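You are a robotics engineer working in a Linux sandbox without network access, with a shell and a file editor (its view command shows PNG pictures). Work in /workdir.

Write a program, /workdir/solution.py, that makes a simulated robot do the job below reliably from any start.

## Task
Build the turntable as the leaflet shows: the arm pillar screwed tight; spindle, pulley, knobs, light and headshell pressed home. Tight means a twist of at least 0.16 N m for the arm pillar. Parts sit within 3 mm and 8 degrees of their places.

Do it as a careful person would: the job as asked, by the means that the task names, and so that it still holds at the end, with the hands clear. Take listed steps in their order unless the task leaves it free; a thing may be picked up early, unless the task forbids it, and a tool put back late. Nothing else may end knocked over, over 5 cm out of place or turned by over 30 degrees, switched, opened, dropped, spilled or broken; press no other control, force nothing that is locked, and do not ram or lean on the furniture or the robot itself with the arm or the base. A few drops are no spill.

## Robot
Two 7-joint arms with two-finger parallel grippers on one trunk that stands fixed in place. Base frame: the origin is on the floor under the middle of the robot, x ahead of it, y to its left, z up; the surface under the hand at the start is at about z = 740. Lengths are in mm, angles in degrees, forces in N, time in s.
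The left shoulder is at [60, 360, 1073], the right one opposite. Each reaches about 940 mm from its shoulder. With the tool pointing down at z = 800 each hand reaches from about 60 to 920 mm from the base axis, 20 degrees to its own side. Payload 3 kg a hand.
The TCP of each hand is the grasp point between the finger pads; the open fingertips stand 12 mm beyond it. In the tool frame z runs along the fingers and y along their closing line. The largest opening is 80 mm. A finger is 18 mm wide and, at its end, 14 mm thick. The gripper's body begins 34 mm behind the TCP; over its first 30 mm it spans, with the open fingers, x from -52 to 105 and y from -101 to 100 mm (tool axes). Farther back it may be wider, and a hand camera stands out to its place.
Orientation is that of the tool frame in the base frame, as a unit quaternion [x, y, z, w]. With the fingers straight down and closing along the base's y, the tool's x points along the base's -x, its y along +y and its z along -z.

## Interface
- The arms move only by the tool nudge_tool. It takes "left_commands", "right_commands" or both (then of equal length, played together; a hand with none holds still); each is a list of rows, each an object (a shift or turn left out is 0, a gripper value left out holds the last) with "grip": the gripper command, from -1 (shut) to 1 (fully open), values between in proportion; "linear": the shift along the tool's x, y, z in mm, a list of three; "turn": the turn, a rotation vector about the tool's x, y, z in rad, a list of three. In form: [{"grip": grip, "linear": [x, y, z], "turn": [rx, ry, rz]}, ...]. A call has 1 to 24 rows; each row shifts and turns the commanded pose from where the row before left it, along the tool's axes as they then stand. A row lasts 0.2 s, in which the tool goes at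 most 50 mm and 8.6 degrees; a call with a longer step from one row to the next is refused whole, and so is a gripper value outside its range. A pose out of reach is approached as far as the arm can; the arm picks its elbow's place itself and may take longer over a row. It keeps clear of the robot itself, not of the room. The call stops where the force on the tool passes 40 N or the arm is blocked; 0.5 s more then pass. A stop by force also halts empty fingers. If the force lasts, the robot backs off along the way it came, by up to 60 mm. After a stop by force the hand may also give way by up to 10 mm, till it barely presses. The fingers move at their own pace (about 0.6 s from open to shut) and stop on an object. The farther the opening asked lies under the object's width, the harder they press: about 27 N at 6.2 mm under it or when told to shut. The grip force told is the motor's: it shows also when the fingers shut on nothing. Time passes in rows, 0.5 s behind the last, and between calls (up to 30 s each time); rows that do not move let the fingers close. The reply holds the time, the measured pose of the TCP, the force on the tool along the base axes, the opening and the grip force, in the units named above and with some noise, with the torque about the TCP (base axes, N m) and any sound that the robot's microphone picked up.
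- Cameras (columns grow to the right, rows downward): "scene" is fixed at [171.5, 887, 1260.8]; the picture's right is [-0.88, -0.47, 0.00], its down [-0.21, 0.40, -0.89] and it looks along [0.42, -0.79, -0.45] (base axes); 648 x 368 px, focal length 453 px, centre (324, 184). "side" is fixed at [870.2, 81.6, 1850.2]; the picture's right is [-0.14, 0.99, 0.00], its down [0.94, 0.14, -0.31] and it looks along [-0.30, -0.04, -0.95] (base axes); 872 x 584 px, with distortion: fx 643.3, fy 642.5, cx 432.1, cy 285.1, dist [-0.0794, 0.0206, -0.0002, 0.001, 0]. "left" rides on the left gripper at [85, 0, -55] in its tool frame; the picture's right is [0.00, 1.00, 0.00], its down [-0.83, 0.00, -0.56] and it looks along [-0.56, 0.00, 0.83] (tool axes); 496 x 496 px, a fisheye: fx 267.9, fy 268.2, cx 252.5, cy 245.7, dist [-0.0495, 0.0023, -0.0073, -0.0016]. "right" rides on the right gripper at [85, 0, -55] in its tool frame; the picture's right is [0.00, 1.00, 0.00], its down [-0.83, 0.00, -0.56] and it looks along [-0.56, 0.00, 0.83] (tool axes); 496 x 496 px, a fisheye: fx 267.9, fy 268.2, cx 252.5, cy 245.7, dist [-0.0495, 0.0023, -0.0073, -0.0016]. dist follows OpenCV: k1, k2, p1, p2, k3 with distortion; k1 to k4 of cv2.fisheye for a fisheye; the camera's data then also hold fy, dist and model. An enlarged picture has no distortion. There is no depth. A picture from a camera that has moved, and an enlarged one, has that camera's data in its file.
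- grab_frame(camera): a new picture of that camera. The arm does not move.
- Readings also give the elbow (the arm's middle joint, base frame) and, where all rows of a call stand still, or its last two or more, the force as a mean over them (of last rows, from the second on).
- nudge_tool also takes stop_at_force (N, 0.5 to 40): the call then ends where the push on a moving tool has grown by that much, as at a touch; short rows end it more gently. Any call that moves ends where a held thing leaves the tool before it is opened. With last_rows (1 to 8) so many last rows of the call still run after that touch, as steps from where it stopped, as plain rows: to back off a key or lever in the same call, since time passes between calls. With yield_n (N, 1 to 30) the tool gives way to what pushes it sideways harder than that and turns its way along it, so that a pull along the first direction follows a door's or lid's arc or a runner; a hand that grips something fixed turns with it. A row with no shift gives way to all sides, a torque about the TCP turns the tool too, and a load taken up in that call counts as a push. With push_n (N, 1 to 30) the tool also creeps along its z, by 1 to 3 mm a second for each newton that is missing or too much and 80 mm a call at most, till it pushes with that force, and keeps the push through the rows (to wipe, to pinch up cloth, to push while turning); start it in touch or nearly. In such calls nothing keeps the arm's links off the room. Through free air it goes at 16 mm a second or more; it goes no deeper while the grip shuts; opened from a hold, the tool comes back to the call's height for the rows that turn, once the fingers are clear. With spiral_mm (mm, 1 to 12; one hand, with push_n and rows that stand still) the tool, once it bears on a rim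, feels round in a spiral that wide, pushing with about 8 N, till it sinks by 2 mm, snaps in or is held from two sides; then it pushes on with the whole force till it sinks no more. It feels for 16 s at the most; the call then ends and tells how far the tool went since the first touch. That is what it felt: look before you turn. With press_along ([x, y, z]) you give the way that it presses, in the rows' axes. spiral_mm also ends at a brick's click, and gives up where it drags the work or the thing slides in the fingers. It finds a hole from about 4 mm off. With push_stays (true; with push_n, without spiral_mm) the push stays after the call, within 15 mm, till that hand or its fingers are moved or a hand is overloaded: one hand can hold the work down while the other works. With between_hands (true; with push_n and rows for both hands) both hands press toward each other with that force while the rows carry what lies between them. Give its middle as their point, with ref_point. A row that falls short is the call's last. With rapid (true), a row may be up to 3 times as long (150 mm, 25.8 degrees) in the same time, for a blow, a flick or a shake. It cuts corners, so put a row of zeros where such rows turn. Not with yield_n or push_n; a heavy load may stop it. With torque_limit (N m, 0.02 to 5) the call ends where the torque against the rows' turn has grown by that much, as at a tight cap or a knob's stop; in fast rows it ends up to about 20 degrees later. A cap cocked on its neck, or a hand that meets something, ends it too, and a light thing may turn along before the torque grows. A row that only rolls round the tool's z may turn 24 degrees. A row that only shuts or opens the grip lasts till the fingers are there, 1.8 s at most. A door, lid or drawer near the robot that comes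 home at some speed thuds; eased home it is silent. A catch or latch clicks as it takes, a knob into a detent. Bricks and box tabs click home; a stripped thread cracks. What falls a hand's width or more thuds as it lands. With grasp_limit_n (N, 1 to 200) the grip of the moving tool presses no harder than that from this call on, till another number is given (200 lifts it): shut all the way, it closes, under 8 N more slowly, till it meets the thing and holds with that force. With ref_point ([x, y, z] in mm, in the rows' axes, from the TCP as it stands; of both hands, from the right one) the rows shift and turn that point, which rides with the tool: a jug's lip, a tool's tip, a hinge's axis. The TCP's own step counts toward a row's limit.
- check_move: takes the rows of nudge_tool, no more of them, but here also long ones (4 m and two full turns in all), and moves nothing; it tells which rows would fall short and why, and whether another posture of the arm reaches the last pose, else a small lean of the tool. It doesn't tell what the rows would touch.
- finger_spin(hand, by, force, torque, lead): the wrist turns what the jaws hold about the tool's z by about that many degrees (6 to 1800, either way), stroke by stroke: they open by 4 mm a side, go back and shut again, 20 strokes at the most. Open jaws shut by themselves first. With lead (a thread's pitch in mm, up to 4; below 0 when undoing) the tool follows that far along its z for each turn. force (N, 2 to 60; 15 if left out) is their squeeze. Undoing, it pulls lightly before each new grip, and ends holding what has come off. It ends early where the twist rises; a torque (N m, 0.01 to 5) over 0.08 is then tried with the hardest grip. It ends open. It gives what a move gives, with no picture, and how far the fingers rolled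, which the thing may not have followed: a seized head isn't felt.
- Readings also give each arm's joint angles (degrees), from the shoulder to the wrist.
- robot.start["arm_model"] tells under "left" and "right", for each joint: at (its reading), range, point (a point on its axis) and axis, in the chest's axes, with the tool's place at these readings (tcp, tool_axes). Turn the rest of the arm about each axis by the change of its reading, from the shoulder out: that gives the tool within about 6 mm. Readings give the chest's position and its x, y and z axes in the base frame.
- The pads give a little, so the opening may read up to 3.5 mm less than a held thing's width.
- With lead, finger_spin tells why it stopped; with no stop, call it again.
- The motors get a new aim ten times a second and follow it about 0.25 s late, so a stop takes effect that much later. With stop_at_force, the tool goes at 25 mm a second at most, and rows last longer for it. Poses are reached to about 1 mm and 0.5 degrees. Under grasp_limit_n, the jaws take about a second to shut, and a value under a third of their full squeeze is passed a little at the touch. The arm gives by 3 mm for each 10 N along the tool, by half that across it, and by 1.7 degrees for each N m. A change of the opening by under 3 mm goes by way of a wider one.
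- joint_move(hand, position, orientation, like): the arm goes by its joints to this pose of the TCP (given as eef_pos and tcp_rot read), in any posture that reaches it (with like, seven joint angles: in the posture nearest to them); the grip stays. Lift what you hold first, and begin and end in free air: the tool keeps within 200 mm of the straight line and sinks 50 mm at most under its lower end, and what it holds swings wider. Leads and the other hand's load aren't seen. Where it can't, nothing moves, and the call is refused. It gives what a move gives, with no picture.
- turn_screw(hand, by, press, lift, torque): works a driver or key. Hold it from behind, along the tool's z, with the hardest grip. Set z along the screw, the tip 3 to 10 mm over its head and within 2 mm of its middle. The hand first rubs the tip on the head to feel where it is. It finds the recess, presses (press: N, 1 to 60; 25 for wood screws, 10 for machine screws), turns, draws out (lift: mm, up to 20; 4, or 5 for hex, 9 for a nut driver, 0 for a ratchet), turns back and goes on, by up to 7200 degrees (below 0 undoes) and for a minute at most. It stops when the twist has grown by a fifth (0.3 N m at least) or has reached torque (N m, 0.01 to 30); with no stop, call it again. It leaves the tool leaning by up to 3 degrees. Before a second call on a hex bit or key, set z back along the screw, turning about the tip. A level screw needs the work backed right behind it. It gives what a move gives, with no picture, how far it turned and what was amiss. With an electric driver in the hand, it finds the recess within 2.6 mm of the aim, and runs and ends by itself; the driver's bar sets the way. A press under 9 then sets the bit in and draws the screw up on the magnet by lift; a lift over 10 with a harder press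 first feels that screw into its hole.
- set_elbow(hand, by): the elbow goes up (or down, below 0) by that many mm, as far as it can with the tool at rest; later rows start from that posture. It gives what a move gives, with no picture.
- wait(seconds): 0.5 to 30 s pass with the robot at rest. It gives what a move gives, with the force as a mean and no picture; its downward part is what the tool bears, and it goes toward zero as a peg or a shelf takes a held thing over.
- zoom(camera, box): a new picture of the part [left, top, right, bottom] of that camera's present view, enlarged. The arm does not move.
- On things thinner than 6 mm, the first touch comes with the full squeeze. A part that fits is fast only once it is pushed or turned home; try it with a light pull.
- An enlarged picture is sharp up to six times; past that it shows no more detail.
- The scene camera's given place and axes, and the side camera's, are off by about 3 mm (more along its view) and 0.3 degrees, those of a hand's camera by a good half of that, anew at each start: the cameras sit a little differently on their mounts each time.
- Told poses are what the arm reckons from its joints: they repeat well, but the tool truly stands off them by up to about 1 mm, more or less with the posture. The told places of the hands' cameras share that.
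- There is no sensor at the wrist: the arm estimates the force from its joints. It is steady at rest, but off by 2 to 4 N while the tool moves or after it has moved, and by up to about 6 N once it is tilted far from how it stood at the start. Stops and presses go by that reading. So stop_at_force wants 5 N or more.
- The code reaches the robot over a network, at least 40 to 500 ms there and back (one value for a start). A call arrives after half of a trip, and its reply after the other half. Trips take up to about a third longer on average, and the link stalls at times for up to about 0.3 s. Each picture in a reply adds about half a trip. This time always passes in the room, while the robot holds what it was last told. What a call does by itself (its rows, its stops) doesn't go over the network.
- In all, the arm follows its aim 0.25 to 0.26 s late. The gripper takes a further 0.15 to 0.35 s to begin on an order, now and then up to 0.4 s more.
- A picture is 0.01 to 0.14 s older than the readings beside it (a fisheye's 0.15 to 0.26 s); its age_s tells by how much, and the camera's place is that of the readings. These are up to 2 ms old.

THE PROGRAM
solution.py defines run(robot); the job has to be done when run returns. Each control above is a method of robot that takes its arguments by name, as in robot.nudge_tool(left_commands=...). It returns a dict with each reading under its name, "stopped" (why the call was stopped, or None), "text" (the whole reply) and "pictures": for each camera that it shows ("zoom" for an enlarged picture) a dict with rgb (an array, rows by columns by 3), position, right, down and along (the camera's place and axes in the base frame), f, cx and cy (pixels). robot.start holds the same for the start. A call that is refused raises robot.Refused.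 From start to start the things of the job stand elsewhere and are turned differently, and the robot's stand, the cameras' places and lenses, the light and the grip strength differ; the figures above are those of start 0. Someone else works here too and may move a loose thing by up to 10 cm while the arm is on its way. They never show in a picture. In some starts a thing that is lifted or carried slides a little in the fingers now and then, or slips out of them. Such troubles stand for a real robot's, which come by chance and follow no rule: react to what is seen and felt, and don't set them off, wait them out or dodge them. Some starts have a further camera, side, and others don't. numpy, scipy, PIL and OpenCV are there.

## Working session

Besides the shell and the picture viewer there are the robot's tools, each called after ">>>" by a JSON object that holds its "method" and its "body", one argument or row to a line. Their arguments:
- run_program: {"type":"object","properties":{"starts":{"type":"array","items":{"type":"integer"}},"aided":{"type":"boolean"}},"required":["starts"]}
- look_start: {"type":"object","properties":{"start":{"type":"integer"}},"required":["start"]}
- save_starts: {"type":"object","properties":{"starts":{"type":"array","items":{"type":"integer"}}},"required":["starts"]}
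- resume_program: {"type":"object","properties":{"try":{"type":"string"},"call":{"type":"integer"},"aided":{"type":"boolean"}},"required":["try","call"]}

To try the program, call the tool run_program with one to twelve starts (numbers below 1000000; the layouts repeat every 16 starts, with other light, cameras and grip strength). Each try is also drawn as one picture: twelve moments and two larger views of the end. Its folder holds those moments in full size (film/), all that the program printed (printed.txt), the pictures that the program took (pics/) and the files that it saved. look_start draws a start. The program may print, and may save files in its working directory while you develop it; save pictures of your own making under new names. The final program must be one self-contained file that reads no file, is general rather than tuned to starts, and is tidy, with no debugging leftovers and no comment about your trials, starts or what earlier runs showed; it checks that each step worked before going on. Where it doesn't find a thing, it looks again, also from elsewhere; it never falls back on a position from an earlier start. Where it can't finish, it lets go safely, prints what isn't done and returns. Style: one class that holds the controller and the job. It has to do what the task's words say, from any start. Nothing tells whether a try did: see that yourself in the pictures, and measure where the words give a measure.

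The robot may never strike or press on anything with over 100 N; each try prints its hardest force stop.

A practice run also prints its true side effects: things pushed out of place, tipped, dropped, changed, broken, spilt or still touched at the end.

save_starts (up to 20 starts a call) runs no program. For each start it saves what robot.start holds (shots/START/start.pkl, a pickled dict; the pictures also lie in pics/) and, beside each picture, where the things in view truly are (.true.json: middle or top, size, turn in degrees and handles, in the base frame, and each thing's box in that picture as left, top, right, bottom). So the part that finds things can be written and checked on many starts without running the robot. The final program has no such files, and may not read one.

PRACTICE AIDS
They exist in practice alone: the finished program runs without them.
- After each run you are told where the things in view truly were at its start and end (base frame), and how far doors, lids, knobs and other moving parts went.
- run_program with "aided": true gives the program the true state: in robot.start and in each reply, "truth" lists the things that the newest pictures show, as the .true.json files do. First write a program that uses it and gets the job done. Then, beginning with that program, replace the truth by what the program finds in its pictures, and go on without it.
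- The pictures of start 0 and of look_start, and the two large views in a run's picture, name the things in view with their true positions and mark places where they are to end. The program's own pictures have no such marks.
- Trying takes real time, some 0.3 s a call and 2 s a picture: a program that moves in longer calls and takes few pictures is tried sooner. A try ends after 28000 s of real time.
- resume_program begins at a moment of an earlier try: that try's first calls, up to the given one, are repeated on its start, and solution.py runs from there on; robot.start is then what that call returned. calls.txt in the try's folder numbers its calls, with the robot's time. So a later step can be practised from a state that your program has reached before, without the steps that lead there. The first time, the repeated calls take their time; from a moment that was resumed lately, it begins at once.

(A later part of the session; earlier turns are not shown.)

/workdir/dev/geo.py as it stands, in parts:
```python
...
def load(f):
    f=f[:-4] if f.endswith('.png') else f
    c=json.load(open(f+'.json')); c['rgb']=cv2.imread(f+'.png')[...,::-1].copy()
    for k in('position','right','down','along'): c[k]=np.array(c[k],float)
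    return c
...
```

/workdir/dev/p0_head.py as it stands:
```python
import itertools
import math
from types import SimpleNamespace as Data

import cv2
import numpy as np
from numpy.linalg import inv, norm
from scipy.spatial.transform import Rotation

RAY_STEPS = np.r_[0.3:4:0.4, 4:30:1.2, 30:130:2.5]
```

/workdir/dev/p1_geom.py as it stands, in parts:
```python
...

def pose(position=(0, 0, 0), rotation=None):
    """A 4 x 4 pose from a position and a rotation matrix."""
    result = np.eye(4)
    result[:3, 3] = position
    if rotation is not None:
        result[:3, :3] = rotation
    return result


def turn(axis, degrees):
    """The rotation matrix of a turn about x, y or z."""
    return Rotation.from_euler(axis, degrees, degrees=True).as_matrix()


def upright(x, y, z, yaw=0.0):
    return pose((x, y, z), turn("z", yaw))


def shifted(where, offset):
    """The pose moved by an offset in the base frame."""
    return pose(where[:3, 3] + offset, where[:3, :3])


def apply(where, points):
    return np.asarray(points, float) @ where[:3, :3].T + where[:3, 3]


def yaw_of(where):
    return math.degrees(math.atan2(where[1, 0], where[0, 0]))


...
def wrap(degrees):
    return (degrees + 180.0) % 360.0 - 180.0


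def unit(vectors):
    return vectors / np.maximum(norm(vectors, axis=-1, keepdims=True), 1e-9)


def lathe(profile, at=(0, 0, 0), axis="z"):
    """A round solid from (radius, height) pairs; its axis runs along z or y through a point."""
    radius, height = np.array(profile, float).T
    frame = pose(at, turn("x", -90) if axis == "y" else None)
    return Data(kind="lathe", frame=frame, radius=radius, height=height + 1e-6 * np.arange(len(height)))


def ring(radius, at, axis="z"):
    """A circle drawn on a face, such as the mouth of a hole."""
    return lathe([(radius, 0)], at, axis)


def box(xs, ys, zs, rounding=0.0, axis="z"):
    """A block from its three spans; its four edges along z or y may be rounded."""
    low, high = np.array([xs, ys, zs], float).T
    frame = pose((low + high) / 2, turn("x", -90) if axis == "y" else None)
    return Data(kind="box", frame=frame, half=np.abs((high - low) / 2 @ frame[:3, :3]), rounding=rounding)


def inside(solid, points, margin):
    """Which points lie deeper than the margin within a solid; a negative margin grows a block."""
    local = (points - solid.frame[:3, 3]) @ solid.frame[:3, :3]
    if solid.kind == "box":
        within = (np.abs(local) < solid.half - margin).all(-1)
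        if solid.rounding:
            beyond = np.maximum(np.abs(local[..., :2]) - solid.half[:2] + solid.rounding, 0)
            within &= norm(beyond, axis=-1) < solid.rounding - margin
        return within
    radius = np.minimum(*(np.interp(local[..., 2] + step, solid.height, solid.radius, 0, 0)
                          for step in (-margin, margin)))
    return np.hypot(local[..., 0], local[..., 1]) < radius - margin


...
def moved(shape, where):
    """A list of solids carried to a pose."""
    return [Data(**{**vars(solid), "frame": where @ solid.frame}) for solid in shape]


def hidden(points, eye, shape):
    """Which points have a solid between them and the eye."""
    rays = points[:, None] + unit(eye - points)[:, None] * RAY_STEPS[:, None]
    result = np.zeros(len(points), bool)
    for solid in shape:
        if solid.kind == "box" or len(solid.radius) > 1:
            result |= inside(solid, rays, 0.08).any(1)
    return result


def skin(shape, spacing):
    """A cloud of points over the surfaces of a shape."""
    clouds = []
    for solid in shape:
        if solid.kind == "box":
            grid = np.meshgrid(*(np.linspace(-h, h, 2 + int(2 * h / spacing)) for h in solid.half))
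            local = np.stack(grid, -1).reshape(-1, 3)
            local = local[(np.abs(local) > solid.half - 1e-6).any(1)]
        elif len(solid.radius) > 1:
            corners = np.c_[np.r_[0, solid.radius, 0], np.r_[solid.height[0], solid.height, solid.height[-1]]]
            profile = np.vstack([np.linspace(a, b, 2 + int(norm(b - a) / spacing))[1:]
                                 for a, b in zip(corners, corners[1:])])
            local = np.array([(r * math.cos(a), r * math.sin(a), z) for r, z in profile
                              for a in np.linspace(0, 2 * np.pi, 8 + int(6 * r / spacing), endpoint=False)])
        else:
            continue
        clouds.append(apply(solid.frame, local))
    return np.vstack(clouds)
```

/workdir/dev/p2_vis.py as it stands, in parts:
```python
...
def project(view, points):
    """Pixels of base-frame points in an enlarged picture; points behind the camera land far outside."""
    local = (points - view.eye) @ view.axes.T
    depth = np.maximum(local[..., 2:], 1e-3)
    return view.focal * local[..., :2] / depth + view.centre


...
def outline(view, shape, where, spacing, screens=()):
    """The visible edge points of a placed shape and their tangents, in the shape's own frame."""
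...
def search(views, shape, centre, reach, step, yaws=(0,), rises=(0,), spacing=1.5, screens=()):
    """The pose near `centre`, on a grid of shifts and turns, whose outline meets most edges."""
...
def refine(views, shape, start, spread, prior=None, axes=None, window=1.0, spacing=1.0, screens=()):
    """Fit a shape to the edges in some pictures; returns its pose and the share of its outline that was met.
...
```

View /workdir/pics/m1.png

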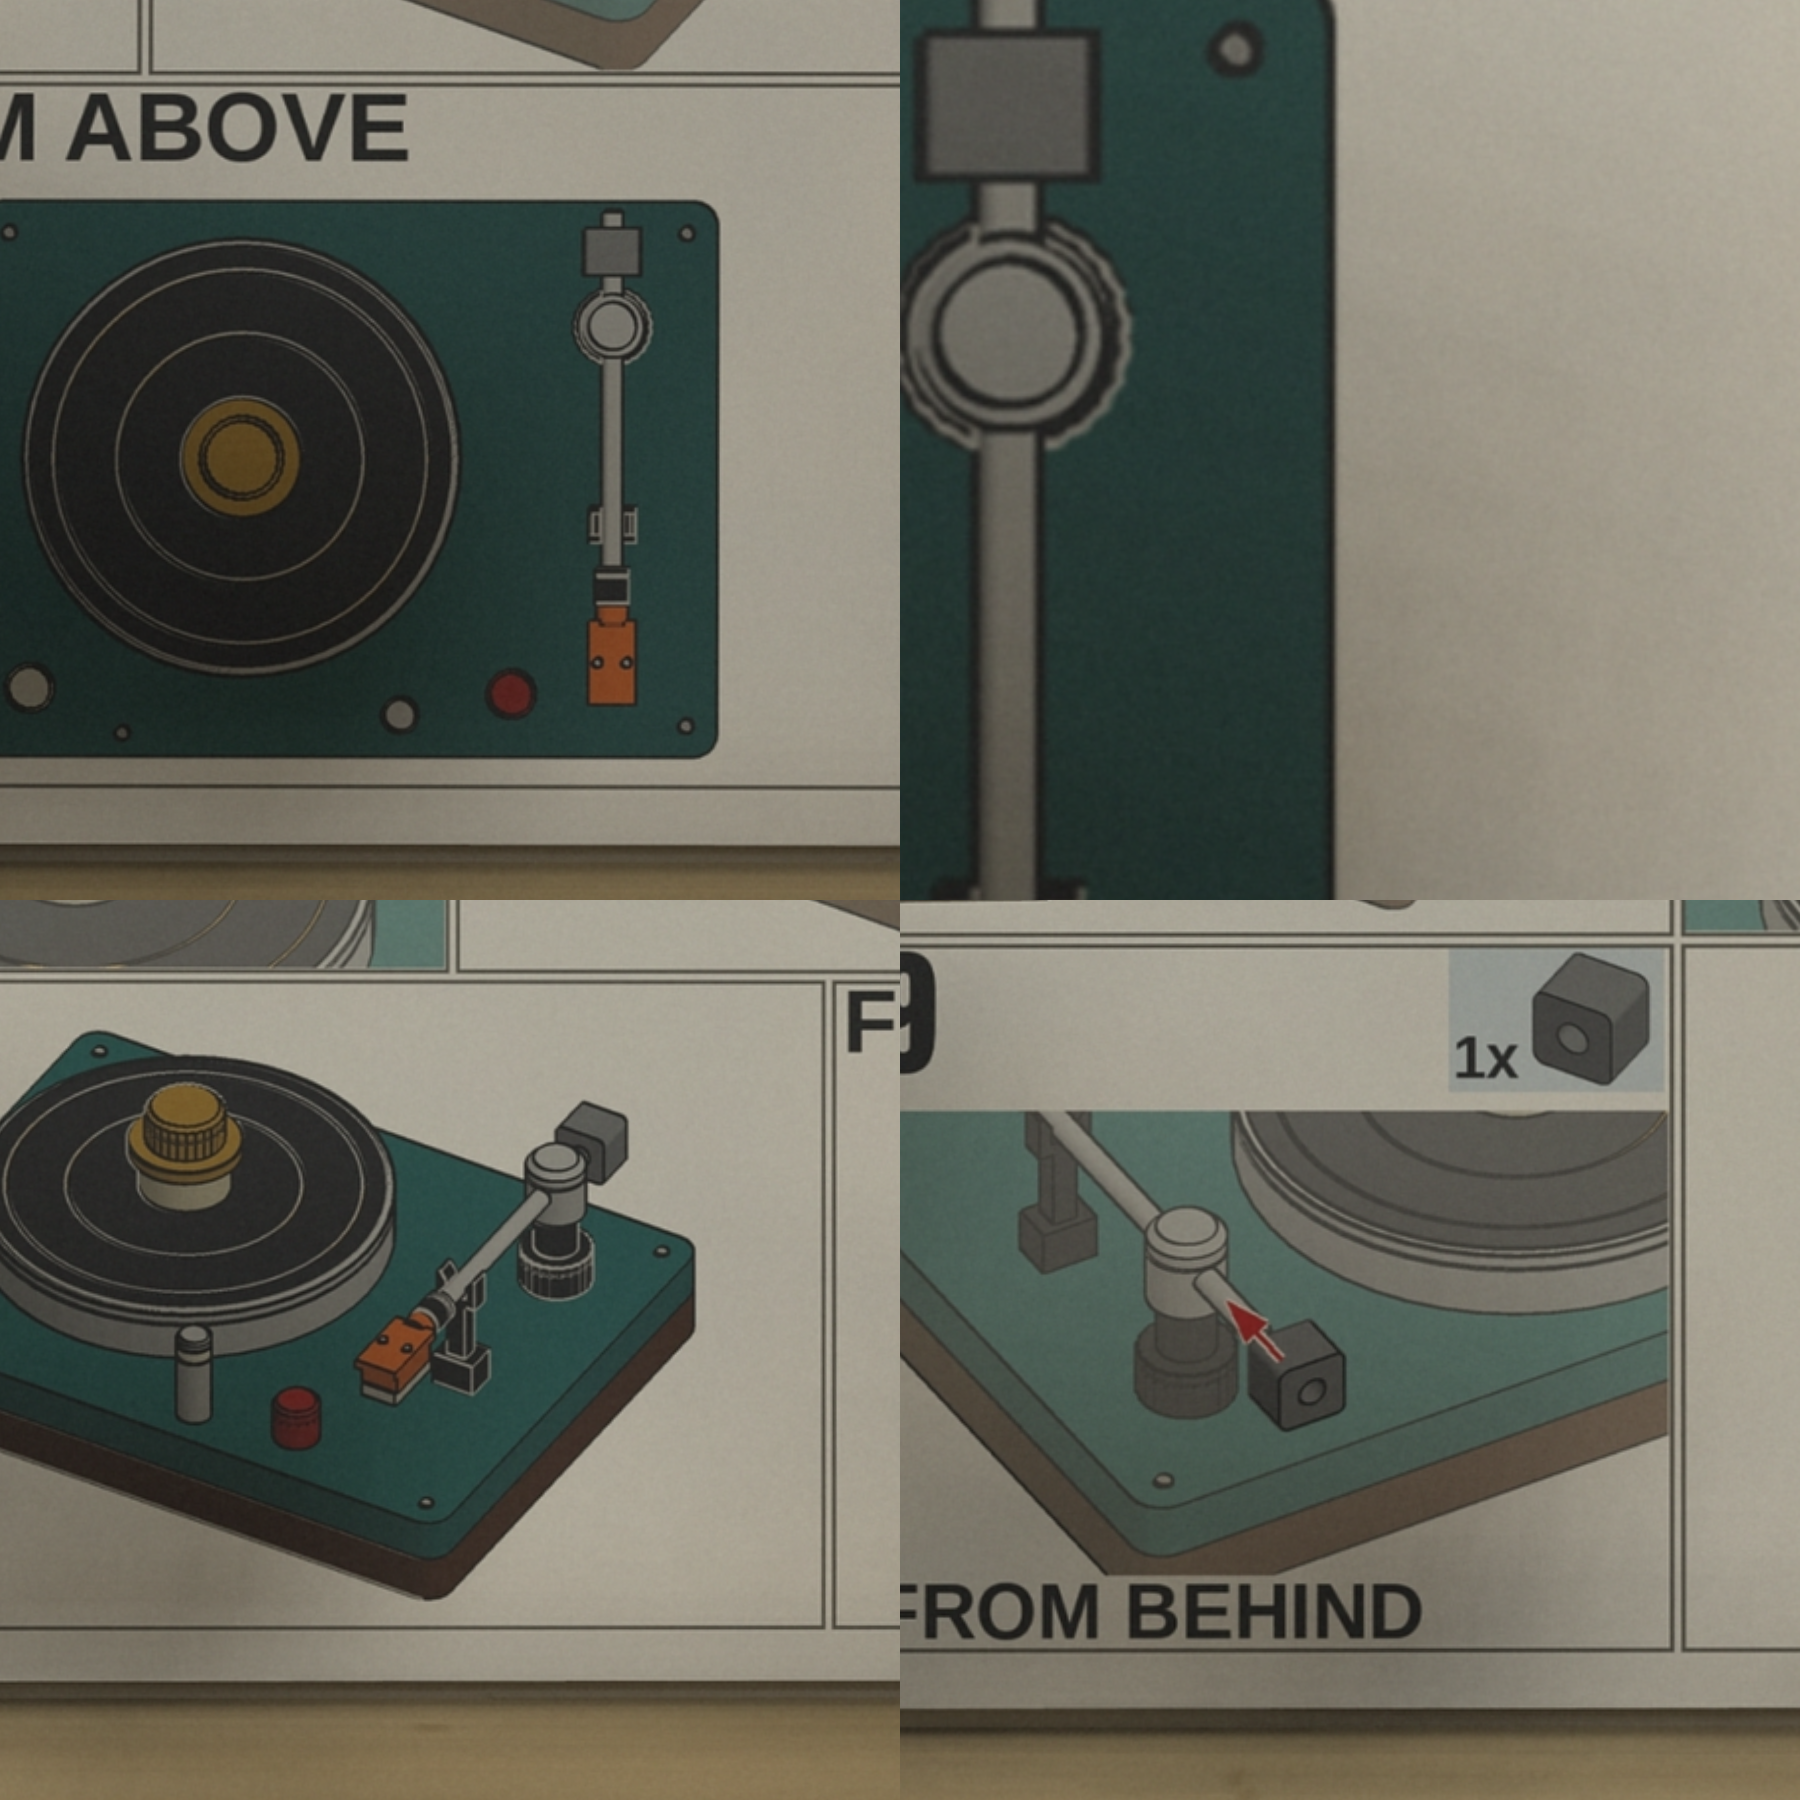

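```bash
cd /workdir; python3 - <<'E'
s=open('dev/p1_geom.py').read()
a=s.index('def hidden('); b=s.index('def skin(')
s=s[:a]+'''def hidden(points, eye, shape):
    """Which points have a solid between them and the eye."""
    result = np.zeros(len(points), bool)
    ways, lengths = unit(eye - points), norm(eye - points, axis=1)
    for solid in shape:
        if solid.kind == "box":
            middle, radius = solid.frame[:3, 3], norm(solid.half)
        elif len(solid.radius) > 1:
            middle = apply(solid.frame, (0, 0, (solid.height[0] + solid.height[-1]) / 2))
            radius = math.hypot(solid.radius.max(), np.ptp(solid.height) / 2)
        else:
            continue
        nearest = ((middle - points) * ways).sum(1)
        near = np.flatnonzero(~result & (norm(points + ways * nearest[:, None] - middle, axis=1) < radius))
        first = np.maximum(nearest[near] - radius, 0)
        steps = np.minimum(first[:, None] + RAY_STEPS[RAY_STEPS < 2 * radius], lengths[near, None])
        result[near] = inside(solid, points[near, None] + ways[near, None] * steps[..., None], 0.08).any(1)
    return result


def clearance(blocks, points):
    """The least distance from a cloud of points to some blocks."""
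    gaps = [norm(np.maximum(np.abs((points - b.frame[:3, 3]) @ b.frame[:3, :3]) - b.half, 0), axis=1) for b in blocks]
    return np.min(gaps, initial=999.0)


'''+s[b:]
s=s.replace('''def shifted(''','''def hand_pose(position, yaw, tilt=0.0, roll=0.0):
    """A hand whose camera looks along `yaw`, fingers down and then swung that way by `tilt`."""
    return pose(position, turn("z", yaw) @ turn("y", -tilt) @ turn("x", roll) @ FINGERS_DOWN)


def hand_angles(tool):
    """The yaw, tilt and roll of hand_pose."""
    return Rotation.from_matrix(tool[:3, :3] @ FINGERS_DOWN).as_euler("ZYX", degrees=True) * (1, -1, 1)


def shifted(''')
s=s.replace('''def pose(position=''','''FINGERS_DOWN = np.diag([-1.0, 1.0, -1.0])
UP = np.array([0.0, 0.0, 1.0])
RAY_STEPS = np.r_[0.3:4:0.4, 4:30:1.2, 30:360:2.5]


def pose(position=''').replace("; a negative margin grows a block","")
open('dev/p1_geom.py','w').write(s)
h=open('dev/p0_head.py').read(); open('dev/p0_head.py','w').write(h[:h.index('\nRAY_STEPS')]+'\n')
E
cat > dev/p3_models.py <<'E'


# ---------------------------------------------------------------- the kit (mm)

def peg(radius, height, at):
    return lathe([(radius, 0), (radius, height - 1), (radius - 1, height)], (*at, 0))


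PLINTH_HEIGHT, HOLDER_HEIGHT = 43.0, 20.0
PLINTH = [box((-140, 140), (-105, 105), (-PLINTH_HEIGHT, 0), 10),
          ring(5.28, (-40, 8, 0)), ring(3.28, (20, -89, 0)), box((94.7, 105.3), (-19.3, -14.7), (0, 0)),
          peg(2, 12, (-83.2, 33.2)), peg(3, 14.7, (-69, 58.3)), peg(3, 12.7, (-120, -79)),
          peg(3, 12.7, (62, -81)), peg(4, 11.8, (100, 58)),
          *(ring(2.6, (x, y, 1.2)) for x, y in ((-128, 93), (128, 93), (128, -93), (-85, -96)))]
HOLDER = [box((-55, 55), (-100, 100), (-HOLDER_HEIGHT, 0), 4), ring(3.7, (-30, -70, 0)), ring(5.75, (-30, 70, 0))]
LEAFLET = moved([box((-212, 212), (0, 301), (0, 0))], pose((0, 0, 5), turn("x", 60)))
KNOB = [lathe([(9.37, 0), (9.37, 12.9), (9.37, 16.5), (7.87, 18)])]


def part(shape, seat, entry, grasp, width, fit="loose", way=(0, 0, -1), turns=None):
    """One part of the kit.

    seat: its place on the plinth. entry, way: how far and in which direction it slides to get there.
    grasp, width: where the pads hold it and how far apart. fit: loose, press or screw.
    turns: the turns about its upright axis that look alike; None for a round part.
    """
    return Data(shape=shape, seat=pose(seat), entry=entry, grasp=np.array(grasp, float), width=width,
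                fit=fit, way=np.array(way, float), turns=turns, cloud=skin(shape, 3.0))


PARTS = {
    "motor pulley": part([lathe([(8, 0), (8, 11.6), (8, 13.8), (7, 14.8)])],
                         (-83.2, 33.2, 0), 12, (0, 0, 13.5), 16, "press"),
    "idler wheel": part([lathe([(8, 0), (8, 2), (19.45, 2), (19.45, 10.8), (8, 10.8), (8, 14.8)]),
                         ring(3.25, (0, 0, 14.8))], (-69, 58.3, 0), 14.7, (0, 0, 13.5), 39),
    "spindle": part([lathe([(4, 0), (5, 1), (5, 16), (11, 16), (11, 28), (4, 28), (4, 70.5), (2.5, 72)])],
                    (-40, 8, -16), 16, (0, 0, 43), 8, "press"),
    "stylus light": part([lathe([(2.2, 0), (3, 0.8), (3, 11), (7, 11), (7, 41.3), (7, 47.4), (7, 49.8), (5.8, 51)])],
                         (20, -89, -11), 11, (0, 0, 34), 14, "press"),
    "pitch knob": part(KNOB, (62, -81, 0), 12.7, (0, 0, 14.5), 18.7, "press"),
    "volume knob": part(KNOB, (-120, -79, 0), 12.7, (0, 0, 14.5), 18.7, "press"),
    "arm rest": part([box((-5, 5), (-2, 2), (0, 12)), box((-9, 9), (-7, 7), (12, 26), 1.2),
                      box((-3.9, 3.9), (-3.9, 3.9), (26, 52.2)), box((-8.4, 8.4), (-4.8, 4.8), (52.2, 56.2)),
                      box((-8.4, -4.5), (-4.8, 4.8), (56.2, 65.3)), box((4.5, 8.4), (-4.8, 4.8), (56.2, 65.3))],
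                     (100, -17, -12), 12, (0, 0, 41), 8, turns=(0, 180)),
    "arm pillar": part([lathe([(14.85, 0), (14.85, 15.5), (9, 15.5), (9, 33.7), (4, 33.7), (4, 50.5), (2.5, 52)])],
                       (100, 58, 0), 11.8, (0, 0, 29.5), 18, "screw"),
    "platter": part([lathe([(82.5, 0), (82.5, 22.4), (79.9, 22.4), (79.9, 24.2), (18.5, 24.2), (18.5, 40)]),
                     ring(71.3, (0, 0, 24.2)), ring(45.6, (0, 0, 24.2)), ring(4.3, (0, 0, 40))],
                    (-40, 8, 12), 44, (0, 0, 37.5), 37),
    "record weight": part([lathe([(22.5, 0), (22.5, 6), (15.7, 6), (15.7, 15.6), (15.7, 20.2), (13.9, 22)])],
                          (-40, 8, 52), 4, (0, 0, 19.5), 31.4),
    "tonearm": part([lathe([(12, 0), (12, 18.7), (12, 23), (9, 26)]),
                     lathe([(6.4, -105), (6.4, -94.2), (6.4, -91), (4, -91), (4, 43), (3, 44)], (0, 0, 14), "y")],
                    (100, 58, 34), 18, (0, 0, 15), 24, turns=(0,)),
    "headshell": part([box((-7.6, 7.6), (-20, 8.8), (0, 5.9), 1), box((-8.1, 8.1), (-19.1, 8), (5.9, 15.1)),
                       box((-8.9, 8.9), (-23.3, 9.8), (15.1, 18.8), 1),
                       lathe([(6, 7), (6, 14.5), (3, 14.5), (3, 22.8), (2.2, 23.6)], (0, 0, 14.9), "y"),
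                       ring(2.1, (-5.6, -5.8, 19)), ring(2.1, (5.6, -5.8, 19))],
                      (100, -61.5, 33.1), 9, (0, -5, 15.5), 18, "press", (0, 1, 0), (0,)),
    "counterweight": part([box((-11, 11), (-8.8, 8.8), (0, 22), 3, "y"),
                           ring(4.3, (0, -8.8, 11), "y"), ring(4.3, (0, 8.8, 11), "y")],
                          (100, 86, 37), 25, (0, 0, 14), 22, "loose", (0, -1, 0), (0, 180)),
}
SHAPES = {"plinth": PLINTH, "holder": HOLDER, "leaflet": LEAFLET, **{n: p.shape for n, p in PARTS.items()}}
CLOUDS = {"plinth": skin(PLINTH, 6), "holder": skin(HOLDER, 6), "leaflet": skin(LEAFLET, 8),
          **{n: p.cloud for n, p in PARTS.items()}}

# ---------------------------------------------------------------- the hand (tool frame, mm)

TABLE = 740.0
SIDES = {"left": 1, "right": -1}
CAMERA_AT = np.array([85.0, 0.0, -55.0])
CAMERA_ALONG = unit(np.array([-85.0, 0.0, 125.0]))
CAMERA_AXES = np.array([(0, 1, 0), np.cross(CAMERA_ALONG, (0, 1, 0)), CAMERA_ALONG])
PALM = box((-24, 32), (-101, 101), (-110, -34))
HOUSING = [PALM, box((-53, -24), (-16, 16), (-110, -44)), box((32, 106), (-17, 17), (-110, -49)),
           box((-62, 62), (-62, 62), (-290, -110))]


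def fingers(opening):
    """The blocks that make up both fingers at an opening."""
    return [box(xs, sorted(side * (opening / 2 + np.array(ys))), zs) for side in (-1, 1) for xs, ys, zs in (
        ((-9, 9), (0, 14.5), (-6, 12)), ((-10, 10), (8, 21), (-17, -6)), ((-11, 11), (0, 27), (-34, -26)),
        ((-11, 11), (14, 27), (-26, -17)))]


def pad_edges(opening):
    """The sharp edges of both pads as the hand's own camera sees them."""
    lines = []
    for side in (-1, 1):
        inner, joint, outer = side * (opening / 2 + np.array([0.5, 8.24, 9.34]))
        across = sorted((inner, outer))
        lines += [box((8.72, 8.72), (outer, outer), (-6, 7.5)), box((-8.72, 8.72), (joint, joint), (-6, -6)),
                  box((-8.72, -8.72), across, (-6, -6)), box((8.72, 8.72), across, (8.89, 8.89))]
    return lines
E
cat > dev/p4_ctl.py <<'E'


# ---------------------------------------------------------------- the robot and the job

class Setback(Exception):
    """A step did not go as planned."""


class TurntableBuilder:
    """Drives both arms and builds the turntable."""

    def __init__(self, robot):
        self.robot = robot
        self.state = dict(robot.start)
        self.heard = []
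        self.lens = {hand: robot.start["pictures"][hand] for hand in SIDES}
        self.camera_error = {hand: np.zeros(3) for hand in SIDES}
        chest = pose(robot.start["chest position"], np.transpose(robot.start["chest axes"]))
        self.shoulder = {hand: apply(chest, robot.start["arm_model"][hand]["point"][1]) for hand in SIDES}
        self.place = {}
        self.fitted = []
        self.held = None

    # ------------------------------------------------------------ readings and motion

    def call(self, control, **arguments):
        reply = getattr(self.robot, control)(**arguments)
        self.state.update(reply)
        if reply.get("heard"):
            self.heard.append(str(reply["heard"]))
        return reply

    def tool(self, hand):
        return pose(self.state[hand + "_eef_pos"], Rotation.from_quat(self.state[hand + "_tcp_rot"]).as_matrix())

    def opening(self, hand):
        return self.state[hand + "_grip_width"]

    def force(self, hand):
        return np.array(self.state[hand + "_ft_force"], float)

    def wrist_turn(self, hand, tool):
        """The last joint's angle for a pose, counted from the middle of its range."""
        x, y, _ = tool[:3, 3] - self.shoulder[hand]
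        return wrap(SIDES[hand] * (hand_angles(tool)[0] - math.degrees(math.atan2(y, x))) + 45)

    def stretch(self, hand, tool):
        """The distance from the shoulder to the wrist for a pose."""
        along = tool[:3, 2]
        back = self.shoulder[hand] - tool[:3, 3] + 207 * along
        return norm(back - 88 * unit(back - (back @ along) * along))

    def coordinates(self, hand, tool):
        """Position and angles of a pose, with the yaw unwrapped to the span that the wrist can sweep."""
        x, y, _ = tool[:3, 3] - self.shoulder[hand]
        yaw = math.degrees(math.atan2(y, x)) + SIDES[hand] * (self.wrist_turn(hand, tool) - 45)
        return np.r_[tool[:3, 3], yaw, hand_angles(tool)[1:]]

    def rows(self, hand, route, pace, swing, eased=True):
        """Rows that lead from the present pose through some poses, at most `pace` mm and `swing` degrees each."""
        rows, last = [], self.tool(hand)
        for goal in route:
            start, end = self.coordinates(hand, last), self.coordinates(hand, goal)
            need = max(norm((end - start)[:3]) / pace, norm((end - start)[3:]) / swing, 1e-3)
            weights = np.r_[0.3, 0.7, np.ones(math.ceil(need) - 1), 0.7, 0.3] if eased and need > 1 \
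                else np.ones(math.ceil(need))
            for share in np.cumsum(weights) / weights.sum():
                x, y, z, *angles = start + share * (end - start)
                following = hand_pose((x, y, z), *angles)
                step, last = inv(last) @ following, following
                rows.append({"linear": step[:3, 3].tolist(),
                             "turn": Rotation.from_matrix(step[:3, :3]).as_rotvec().tolist()})
        return rows

    def nudge(self, hand, rows, **options):
        """Play some rows; returns why they were stopped, or None."""
        for first in range(0, len(rows), 24):
            reply = self.call("nudge_tool", **{hand + "_commands": rows[first:first + 24]}, **options)
            if reply["stopped"]:
                return reply["stopped"]
        return None

    def move(self, hand, *route, pace=45.0, **options):
        """Move through free air."""
        stopped = self.nudge(hand, self.rows(hand, route, pace, min(8.0, pace / 3)), **options)
        if stopped:
            raise Setback(f"the {hand} hand was stopped: {stopped}")

    def settle(self, hand, goal):
        """Take up what the arm fell short of a pose."""
        for _ in range(3):
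            error = inv(self.tool(hand)) @ goal
            if norm(error[:3, 3]) < 0.25 and Rotation.from_matrix(error[:3, :3]).magnitude() < 0.006:
                break
            self.move(hand, goal, pace=12)

    def slide(self, hand, offset, pace=5.0, **options):
        """Shift the hand by an offset in the base frame; returns why it was stopped, or None."""
        return self.nudge(hand, self.rows(hand, [shifted(self.tool(hand), offset)], pace, 8, False), **options)

    def grip(self, hand, opening):
        self.nudge(hand, [{"grip": float(np.clip(opening / 40 - 1, -1, 1))}])

    def can_follow(self, hand, route):
        rows = self.rows(hand, route, 400, 80, False)
        return "every row is in reach" in self.robot.check_move(**{hand + "_commands": rows})["text"]

    # ------------------------------------------------------------ seeing

    def look(self, hand, point, radius):
        """An enlarged picture from a hand's camera of a ball round a point."""
        lens = self.lens[hand]
        local = CAMERA_AXES @ (apply(inv(self.tool(hand)), point) - CAMERA_AT)
        angle = math.atan2(norm(local[:2]), local[2])
        bent = angle * np.polyval([*lens["dist"][::-1], 1], angle ** 2)
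        middle = np.array([lens["cx"], lens["cy"]]) + lens["f"] * bent * unit(local[:2])
        half = max(30.0, lens["f"] * math.atan2(radius, norm(local)))
        size = np.array(lens["rgb"].shape[1::-1])
        middle = np.clip(middle, 20, size - 20)
        corners = np.r_[np.maximum(middle - half, 0), np.minimum(middle + half, size)]
        picture = self.call("zoom", camera=hand, box=[int(c) for c in corners])["pictures"]["zoom"]
        axes = np.array([picture["right"], picture["down"], picture["along"]])
        tool = self.tool(hand)
        return Data(rgb=picture["rgb"], eye=picture["position"] + tool[:3, :3] @ self.camera_error[hand], axes=axes,
                    focal=picture["f"], centre=np.array([picture["cx"], picture["cy"]]), tensor=None, tool=tool,
                    screens=moved(fingers(self.opening(hand)) + [PALM], tool))
E
python3 - <<'E'
import pickle,numpy as np
L=pickle.load(open('/workdir/runs/008_start6/log.pkl','rb'))
for i in (0,16,17,24,39): print(L[i]['tag'],L[i]['along'],L[i]['cx'],L[i]['cy'],L[i]['f'],L[i]['rgb'].shape)
E
```

```text
pads [ 5.616e-01  5.000e-04 -8.274e-01] 249.3 7.4 431.3 (496, 496, 3)
record weight:table [ 0.5664 -0.0022 -0.8241] 254.8 298.2 1183.2 (496, 496, 3)
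record weight:table [ 0.5661 -0.0022 -0.8243] 256.3 185.1 1006.6 (496, 496, 3)
spindle:table [ 0.5626  0.0074 -0.8267] 260.5 350.1 1248.6 (496, 496, 3)
tonearm:side-55 [-0.0036 -1.      0.0024] 786.3 264.3 1850.3 (496, 496, 3)
```

```bash
cd /workdir; python3 - <<'E'
s=open('dev/p4_ctl.py').read()
s=s.replace('''        tool = self.tool(hand)
        return Data(rgb''','''        rotation = Rotation.from_matrix(axes.T @ CAMERA_AXES).as_matrix()
        tool = pose(picture["position"] - rotation @ CAMERA_AT, rotation)
        return Data(rgb''').replace('eye=picture["position"] + tool[:3, :3] @ self.camera_error[hand], axes=axes,','eye=apply(tool, CAMERA_AT + self.camera_error[hand]), axes=axes,')
open('dev/p4_ctl.py','w').write(s)
E
cat > dev/p5_job.py <<'E'

    def calibrate(self, hand):
        """Find how the hand's camera truly sits, from where it sees its own pads."""
        self.grip(hand, 40)
        self.nudge(hand, [{}])
        view = self.look(hand, self.tool(hand)[:3, 3], 38)
        view.screens = []
        pads = pad_edges(self.opening(hand))
        seen = search([view], pads, view.tool, 4.5, 0.5, rises=np.arange(-5, 5.1, 0.5))
        seen, share = self.fit("pads", [view], pads, seen, (3, 3, 3, 0.01, 0.01, 0.01), prior=view.tool)
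        self.camera_error[hand] = -apply(inv(view.tool), seen[:3, 3])
        return share

    def fit(self, label, views, shape, start, spread, **options):
        return refine(views, shape, start, spread, **options)

    def solids(self, *left_out):
        """The solids of all known things but some, in the base frame."""
        return [s for name, where in self.place.items() if name not in left_out for s in moved(SHAPES[name], where)]

    def cloud(self, *left_out):
        return np.vstack([apply(where, CLOUDS[name]) for name, where in self.place.items() if name not in left_out])

    def middle(self, name, where=None):
        """The middle of a thing and the radius of a ball round it."""
        low, high = CLOUDS[name].min(0), CLOUDS[name].max(0)
        return apply(self.place[name] if where is None else where, (low + high) / 2), norm(high - low) / 2

    def assembly(self):
        """The plinth with all that is fitted, in the plinth's frame."""
        return PLINTH + [s for name in self.fitted for s in moved(PARTS[name].shape, PARTS[name].seat)]

    def set_plinth(self, where):
        self.place["plinth"] = where
        for name in self.fitted:
            self.place[name] = where @ PARTS[name].seat

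    def in_hand(self, hand):
        """The pose of the held part in the base frame."""
        return self.tool(hand) @ self.held.pose

    # ------------------------------------------------------------ planning

    def pose_cost(self, hand, tool, opening, cloud):
        """How awkward a pose is; infinite where it is out of reach or the hand would touch something."""
        stretch, wrist = self.stretch(hand, tool), self.wrist_turn(hand, tool)
        if not 235 < stretch < 716 or abs(wrist) > 150 or apply(tool, HOUSING_CORNERS)[:, 2].min() < TABLE + 6:
            return math.inf
        local = apply(inv(tool), cloud)
        housing = clearance(HOUSING, local[(np.abs(local[:, :2]) < 130).all(1) & (local[:, 2] < -10)])
        local = local[(np.abs(local[:, :2]) < (30, 90)).all(1) & (local[:, 2] < 10.5)]
        tips = clearance(fingers(opening), local)
        if housing < 4 or tips < 1.5:
            return math.inf
        return ((wrist / 110) ** 4 + 0.3 * ((wrist - 30) / 90) ** 2 + (max(stretch - 670, 280 - stretch, 0) / 25) ** 2
                + (12 / min(housing, 25)) ** 2 + (6 / min(tips, 15)) ** 2)

    def best_turn(self, hand, name, where, grasp, opening, cloud):
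        """The cheapest of the look-alike poses of a part for a given grasp, with its cost."""
        turns = PARTS[name].turns or range(0, 360, 15)
        poses = [where @ upright(0, 0, 0, angle) for angle in turns]
        costs = [self.pose_cost(hand, p @ grasp, opening, cloud) for p in poses]
        return min(costs), poses[int(np.argmin(costs))]

    def plans(self, name, goal):
        """Ways to bring a part to a goal with one grasp, the handiest first."""
        part, cloud, found = PARTS[name], self.cloud(name), []
        for tilt in (0, 10, -10, 20, -20, 30, -30, 40, -40, 50, -50):
            if found and min(p.cost for p in found) < (tilt / 8) ** 2:
                break
            for hand, spin in itertools.product(SIDES, (90, -90) if part.turns == (0,) else (90,)):
                grasp = hand_pose(part.grasp, spin, tilt)
                take_cost, source = self.best_turn(hand, name, self.place[name], grasp, part.width + 16, cloud)
                if take_cost < math.inf:
                    put_cost, target = self.best_turn(hand, name, goal, grasp, part.width + 10, cloud)
                    if put_cost < math.inf:
                        found.append(Data(hand=hand, grasp=grasp, source=source, target=target,
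                                          cost=take_cost + put_cost + (tilt / 8) ** 2))
        return sorted(found, key=lambda p: p.cost)

    def way_over(self, hand, goal):
        """A route that rises, crosses over everything and comes down to a pose."""
        start, load = self.tool(hand), np.zeros((0, 3))
        if self.held:
            load = apply(self.held.pose, CLOUDS[self.held.name])
        drop = max(-(np.vstack([load, HOUSING_CORNERS, (0, 0, 15)]) @ p[2, :3]).min() for p in (start, goal))
        cloud = self.cloud("leaflet")
        line = goal[:2, 3] - start[:2, 3]
        along = np.clip((cloud[:, :2] - start[:2, 3]) @ line / max(line @ line, 1), 0, 1)
        aside = norm(cloud[:, :2] - start[:2, 3] - np.outer(along, line), axis=1)
        width = max(75, norm(load, axis=1).max(initial=0) + 20)
        height = max(cloud[aside < width, 2].max(initial=TABLE) + drop + 18, start[2, 3], goal[2, 3])
        return [shifted(p, UP * (height - p[2, 3])) for p in (start, goal)] + [goal]

    def park(self, hand):
        goal = hand_pose((430, 430 * SIDES[hand], 1020), 0)
        if norm(self.tool(hand)[:3, 3] - goal[:3, 3]) > 20:
            self.move(hand, *self.way_over(hand, goal))

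    # ------------------------------------------------------------ measuring

    def measure_part(self, name, views, reach):
        """Fit a loose part near where it is believed to be."""
        part, where = PARTS[name], self.place[name]
        screens = self.solids(name, "leaflet")
        yaws = np.arange(-4, 5, 2) if part.turns else (0,)
        start = search(views, part.shape, where, reach, max(0.5, reach / 12), yaws, screens=screens)
        spread = (3, 3, 0.8, 0.3, 0.3, 3 if part.turns else 0.01)
        return self.fit(name, views, part.shape, start, spread, screens=screens, spacing=len(part.cloud) ** 0.5 / 25)

    def measure_held(self, hand, reach=2.0):
        """Fit the held part in the hand."""
        part, where = PARTS[self.held.name], self.in_hand(hand)
        middle, radius = self.middle(self.held.name, where)
        view = self.look(hand, middle, radius + 4)
        where = view.tool @ self.held.pose
        start = search([view], part.shape, where, reach, 0.5, rises=np.arange(-reach, reach + 0.1, 0.5))
        spread = (0.7, 0.3, 0.7, 0.4, 1.5, 1.0 if part.turns else 0.01)
        seen, share = self.fit("held " + self.held.name, [view], part.shape, start, spread, prior=where,
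                               axes=view.tool[:3, :3], spacing=len(part.cloud) ** 0.5 / 25)
        self.held.pose = inv(view.tool) @ seen
        return share

    def measure_plinth(self, hand, point, reach):
        """Fit the plinth with all that is on it, most closely round one point."""
        where = self.place["plinth"]
        views = [self.look(hand, (where[:3, 3] + point) / 2, 190), self.look(hand, point, 30)]
        screens = moved(PARTS[self.held.name].shape, self.in_hand(hand)) if self.held else []
        screens += self.solids("plinth", "leaflet", *self.fitted)
        shape = self.assembly()
        start = search(views[:1], shape, where, reach, max(0.6, reach / 8), (-1, 0, 1), spacing=4, screens=screens)
        start, share = self.fit("plinth wide", views[:1], shape, start, (3, 3, 1.5, 0.3, 0.3, 1), screens=screens,
                                spacing=2.5, window=1.5)
        seen, _ = self.fit("plinth near", views[1:], shape, start, (0.5, 0.5, 0.3, 0.01, 0.01, 0.01), screens=screens,
                           spacing=0.6, window=0.7)
        self.set_plinth(seen)
        return share

    # ------------------------------------------------------------ handling parts

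    def pick(self, name, plan):
        part, hand = PARTS[name], plan.hand
        self.place[name] = plan.source
        self.grip(hand, part.width + 16)
        top = part.cloud[:, 2].max() - part.grasp[2] + 12
        views = []
        for rise, reach in ((top + 45, 6), (top + 8, 2)):
            goal = shifted(self.place[name] @ plan.grasp, UP * rise)
            self.move(hand, *([goal] if views else self.way_over(hand, goal)))
            middle, radius = self.middle(name)
            views.append(self.look(hand, middle, radius + reach + 3))
            self.place[name], share = self.measure_part(name, views, reach)
        goal = self.place[name] @ plan.grasp
        self.settle(hand, shifted(goal, UP * rise))
        self.move(hand, goal, pace=6, stop_at_force=8)
        self.settle(hand, goal)
        self.grip(hand, 0)
        if not -4 < self.opening(hand) - part.width < 2:
            raise Setback(f"the {name} is not in the hand")
        held = inv(self.tool(hand)) @ self.place.pop(name)
        held[1, 3] = 0
        self.held = Data(name=name, pose=held)
        self.measure_held(hand)

    def line_up(self, name, plan):
        part, hand = PARTS[name], plan.hand
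        seat = inv(self.place["plinth"]) @ plan.target

        def tool_at(back, rise=0.0):
            return shifted(self.place["plinth"] @ shifted(seat, -back * part.way), UP * rise) @ inv(self.held.pose)

        mouth = part.seat[:3, 3] - part.way * part.entry
        self.move(hand, *self.way_over(hand, tool_at(part.entry + 5, 35)), pace=20)
        self.measure_plinth(hand, apply(self.place["plinth"], mouth), 4)
        self.measure_held(hand)
        self.move(hand, tool_at(part.entry + 5), pace=8, stop_at_force=8)
        self.settle(hand, tool_at(part.entry + 5))
        return tool_at(0)
E
cat >> dev/p3_models.py <<'E'


HOUSING_CORNERS = skin(HOUSING, 999)
E
cat > dev/dbg.py <<'E'


import pickle as _pickle
TRUE = {"turntable plinth": "plinth", "turntable parts holder": "holder"}
def true_pose(t):
    n = TRUE.get(t["name"], t["name"])
    if n not in SHAPES: return None, None
    x, y, _ = t["centre"]; z = t["foot_top_z"][0]
    yaw = t["yaw"] if n not in PARTS or PARTS[n].turns else 0
    if n == "plinth": z += 43
    if n == "holder": z += 20
    w = upright(x, y, z, yaw)
    if n == "tonearm": w = w @ pose((0, 30.5, 0))
    if n == "leaflet": w = w @ pose((0, -98, 0))
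    return n, w
def r1(a, k=1): return np.round(np.asarray(a, float), k).tolist()

class Debug(TurntableBuilder):
    def __init__(s, robot):
        super().__init__(robot); s.n = 0; s.truth = {}; s.k = 0; s.take(robot.start)
    def take(s, r):
        for t in r.get("truth") or []:
            n, w = true_pose(t)
            if n: s.truth[n] = w
    def call(s, control, **a):
        r = super().call(control, **a); s.n += 1; s.take(r)
        if r.get("stopped") or r.get("heard"): print(f"   #{s.n} {control} stopped={r.get('stopped')} heard={r.get('heard')}")
        return r
    def fit(s, label, views, shape, start, spread, **o):
        w, share = super().fit(label, views, shape, start, spread, **o)
        ref = o.get("prior", start); A = o.get("axes", np.eye(3))
        rot = Rotation.from_matrix(w[:3, :3] @ ref[:3, :3].T).as_rotvec(degrees=True) @ A
        s.k += 1
        print(f"   #{s.n} f{s.k} {label}: share {share:.2f} at {r1(w[:3,3])} yaw {yaw_of(w):.1f} d {r1((w[:3,3]-ref[:3,3])@A,2)} rot {r1(rot)}")
        v = views[-1]; im = (255 * (v.rgb / 255.) ** .7).astype(np.uint8)
        p, _ = outline(v, shape, w, o.get("spacing", 1.0) * 1.5, o.get("screens", ()))
        for u in project(v, apply(w, p)): cv2.circle(im, (int(u[0] * 8), int(u[1] * 8)), 8, (0, 255, 0), -1, cv2.LINE_AA, 3)
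        cv2.putText(im, f"{s.k} {label} {share:.2f}", (4, 20), 0, .7, (255, 255, 0), 2)
        cv2.imwrite(f"f{s.k:03d}.jpg", im[..., ::-1], [cv2.IMWRITE_JPEG_QUALITY, 88])
        return w, share
E
cat > dev/t7.py <<'E'

def run(robot):
    b = Debug(robot)
    for h in SIDES:
        b.calibrate(h); print(h, r1(b.camera_error[h], 2))
    for h in SIDES: b.look(h, (600, 0, 740), 2000)
    b.place = dict(b.truth); pl = b.place["plinth"]
    print(list(b.place))
    for name, part in PARTS.items():
        try:
            goal = b.place["plinth"] @ part.seat
            if name in b.truth and norm(b.truth[name][:2, 3] - b.place[name][:2, 3]) > 5: b.place[name] = b.truth[name]
            plan = b.plans(name, goal)[0]; h = plan.hand
            print("==", name, h, round(plan.cost, 1), r1(hand_angles(plan.source @ plan.grasp)), r1(hand_angles(plan.target @ plan.grasp)), "call", b.n)
            b.park("left" if h == "right" else "right")
            b.pick(name, plan); print("   width", b.opening(h), b.state[h + "_gripper_force"])
            home = b.line_up(name, plan)
            way = b.place["plinth"][:3, :3] @ part.way
            b.call("wait", seconds=0.5); f0 = b.force(h); print("   f0", f0)
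            b.look(h, b.in_hand(h)[:3, 3], 35)
            left = lambda: (home[:3, 3] - b.tool(h)[:3, 3]) @ way
            line = []
            for i in range(45):
                step = 2.0 if part.entry < 20 or left() > part.entry - 4 or left() < 5 else 5.0
                st = b.nudge(h, b.rows(h, [shifted(b.tool(h), way * step)], 6, 8, False) + [{}, {}])
                f = b.force(h) - f0; line.append(f"{left():.1f}:{-f @ way:.0f}/{norm(f - (f @ way) * way):.0f}")
                if -f @ way > (24 if part.fit == "press" else 12) or left() < (-4 if name != "counterweight" else 0.8) or st: break
            print("   ", " ".join(line))
            b.look(h, b.in_hand(h)[:3, 3], 35)
            if part.fit == "press":
                line = []
                while len(line) < 8:
                    b.nudge(h, b.rows(h, [shifted(b.tool(h), -way * 2)], 6, 8, False) + [{}, {}])
                    f = b.force(h) - f0; line.append(f"{left():.1f}:{-f @ way:.0f}")
                    if f @ way > 5 or left() > 3: break
                print("    pull", " ".join(line))
                for i in range(10):
                    b.nudge(h, b.rows(h, [shifted(b.tool(h), way * 2)], 6, 8, False) + [{}, {}])
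                    if -(b.force(h) - f0) @ way > 15: break
            if part.fit == "screw":
                b.slide(h, -way * 2)
                for i in range(3):
                    r = b.call("finger_spin", hand=h, by=1800, force=20, torque=0.24, lead=1.25)
                    print("    spin", round(left(), 1), {k: v for k, v in r.items() if not k.startswith(("left", "right", "chest")) and k not in ("text", "truth", "pictures")})
                    if r.get("stopped"): break
            else:
                b.slide(h, -way * max(0, -(b.force(h) - f0) @ way) * 0.2)
            b.grip(h, part.width + 10)
            b.held = None
            b.slide(h, UP * 50, 10)
            b.place[name] = b.place["plinth"] @ part.seat
            middle, radius = b.middle(name)
            v = b.look(h, middle, radius + 8)
            w, share = b.fit("seated " + name, [v], part.shape, b.place[name], (1, 1, 2, 1, 1, 1), screens=b.solids(name, "leaflet"))
            print("    truth rel", r1(apply(inv(b.truth["plinth"] @ part.seat), b.truth[name][:3, 3])), "plinth", r1(b.truth["plinth"][:3, 3]))
            b.fitted.append(name)
        except Setback as e:
            print("SETBACK", e); break
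    for h in SIDES: b.park(h)
E
cat > build.sh <<'E'
#!/bin/bash
cd /workdir; cat dev/p0_head.py dev/p1_geom.py dev/p2_vis.py dev/p3_models.py dev/p4_ctl.py dev/p5_job.py "$@" > solution.py; python3 -c "
import solution"
E
chmod +x build.sh; ./build.sh dev/dbg.py dev/t7.py; cat > /tmp/a.py <<'E'
import sys,pickle,time; sys.path.insert(0,'/workdir')
from solution import *
T=pickle.load(open('truth16.pkl','rb'))
for s in range(16):
    S=pickle.load(open(f'shots/{s}/start.pkl','rb')); b=TurntableBuilder(Data(start=S))
    b.place=dict(true_pose(t) for t in T[s].values()); b.place.pop(None,None); out=[]; t0=time.time()
    for n,p in PARTS.items():
        P=b.plans(n,b.place['plinth']@p.seat)
        out.append(n.split()[-1][:5]+(f':{P[0].hand[0]}{hand_angles(P[0].grasp)[1]:.0f}/{P[0].cost:.0f}' if P else ':NONE'))
        b.fitted.append(n); b.set_plinth(b.place['plinth'])
    print(s,' '.join(out),round(time.time()-t0,1))
E
python3 /tmp/a.py
```

```text
0 pulle:l-0/1 wheel:l-0/1 spind:l-0/1 light:l-0/1 knob:l-0/3 knob:l-0/1 rest:r-0/1 pilla:r-0/1 platt:l-0/1 weigh:r30/16 tonea:r-0/1 heads:r-0/1 count:NONE 0.9
1 pulle:l-0/1 wheel:l10/4 spind:r-0/1 light:r10/3 knob:l20/9 knob:l-0/1 rest:r-0/1 pilla:r-0/1 platt:l-0/1 weigh:r-0/1 tonea:r-0/4 heads:r-0/4 count:r-0/1 1.0
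2 pulle:l-0/1 wheel:l-0/1 spind:r-0/1 light:l-0/1 knob:l-0/1 knob:l-0/1 rest:r-0/1 pilla:r-0/1 platt:l-0/1 weigh:r10/3 tonea:r-0/3 heads:r-0/4 count:r-0/1 0.8
3 pulle:l-0/2 wheel:l-0/1 spind:r-0/2 light:r-0/1 knob:l-0/2 knob:l-0/1 rest:r-0/1 pilla:r-0/1 platt:l-0/1 weigh:r-0/1 tonea:r-0/1 heads:r-0/1 count:r-0/1 1.1
4 pulle:l-0/2 wheel:l-0/1 spind:NONE light:l10/4 knob:l-0/2 knob:l10/3 rest:r-0/1 pilla:r-0/1 platt:l-0/1 weigh:r-0/1 tonea:r-0/2 heads:l10/3 count:r-0/1 1.1
5 pulle:l-0/2 wheel:l20/12 spind:l-0/1 light:r-0/1 knob:l-0/2 knob:l-0/2 rest:l-0/2 pilla:r20/9 platt:l-0/1 weigh:r-0/1 tonea:l-10/4 heads:l-0/3 count:l10/14 1.1
6 pulle:l-0/1 wheel:l-0/1 spind:r-0/1 light:r-0/1 knob:l-0/1 knob:NONE rest:r-0/1 pilla:r-0/1 platt:l-0/1 weigh:l-0/1 tonea:r-0/4 heads:NONE count:r-0/2 0.8
7 pulle:l-0/8 wheel:l10/6 spind:l-0/1 light:r-0/1 knob:l-0/2 knob:l-0/1 rest:r-0/1 pilla:r-0/1 platt:l-0/1 weigh:r-0/1 tonea:r-0/1 heads:r-0/2 count:NONE 1.1
8 pulle:l-0/2 wheel:l-0/1 spind:l-0/1 light:r-0/1 knob:l-0/2 knob:l-0/1 rest:r-0/1 pilla:l-0/2 platt:l-0/1 weigh:r-0/1 tonea:l-0/2 heads:l10/8 count:r-0/1 1.4
9 pulle:l-0/3 wheel:l-0/1 spind:l-0/1 light:r-0/1 knob:l-0/2 knob:l-0/1 rest:r-0/1 pilla:r-0/1 platt:l-0/1 weigh:NONE tonea:r-0/1 heads:r-0/3 count:r-0/2 1.1
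10 pulle:l-0/1 wheel:l-0/6 spind:r10/3 light:r-0/1 knob:l-0/2 knob:l-0/2 rest:r-0/1 pilla:r-0/1 platt:l-0/1 weigh:r-0/1 tonea:r-0/3 heads:r-0/7 count:r-0/1 1.1
11 pulle:l-10/3 wheel:l-0/2 spind:r10/4 light:r-0/1 knob:l-0/2 knob:l-0/1 rest:r-0/1 pilla:r-0/1 platt:l-0/1 weigh:r-0/1 tonea:r-0/1 heads:r-0/1 count:r-0/1 1.2
12 pulle:l-0/1 wheel:l-0/1 spind:r30/19 light:r-0/1 knob:l-0/2 knob:l-0/1 rest:l-0/3 pilla:r10/4 platt:l-0/1 weigh:r20/10 tonea:l-10/4 heads:r-0/1 count:r20/12 0.9
13 pulle:l-0/1 wheel:l10/3 spind:r30/18 light:l-0/1 knob:l-0/1 knob:l-30/22 rest:l-0/1 pilla:r-0/2 platt:l-0/1 weigh:r-0/1 tonea:r-0/4 heads:l-0/1 count:r-0/1 0.8
14 pulle:l-0/1 wheel:l-0/1 spind:l-0/1 light:r-0/1 knob:l-0/2 knob:l-10/3 rest:r-0/1 pilla:r-0/1 platt:l-0/1 weigh:r-0/1 tonea:r-0/1 heads:r-0/2 count:r-0/1 1.0
15 pulle:l-0/1 wheel:l-0/1 spind:r-0/1 light:r-0/1 knob:l-0/2 knob:l-0/4 rest:r-0/1 pilla:r-0/1 platt:l-0/1 weigh:r10/4 tonea:r-0/1 heads:l-0/2 count:r-0/1 1.0
```

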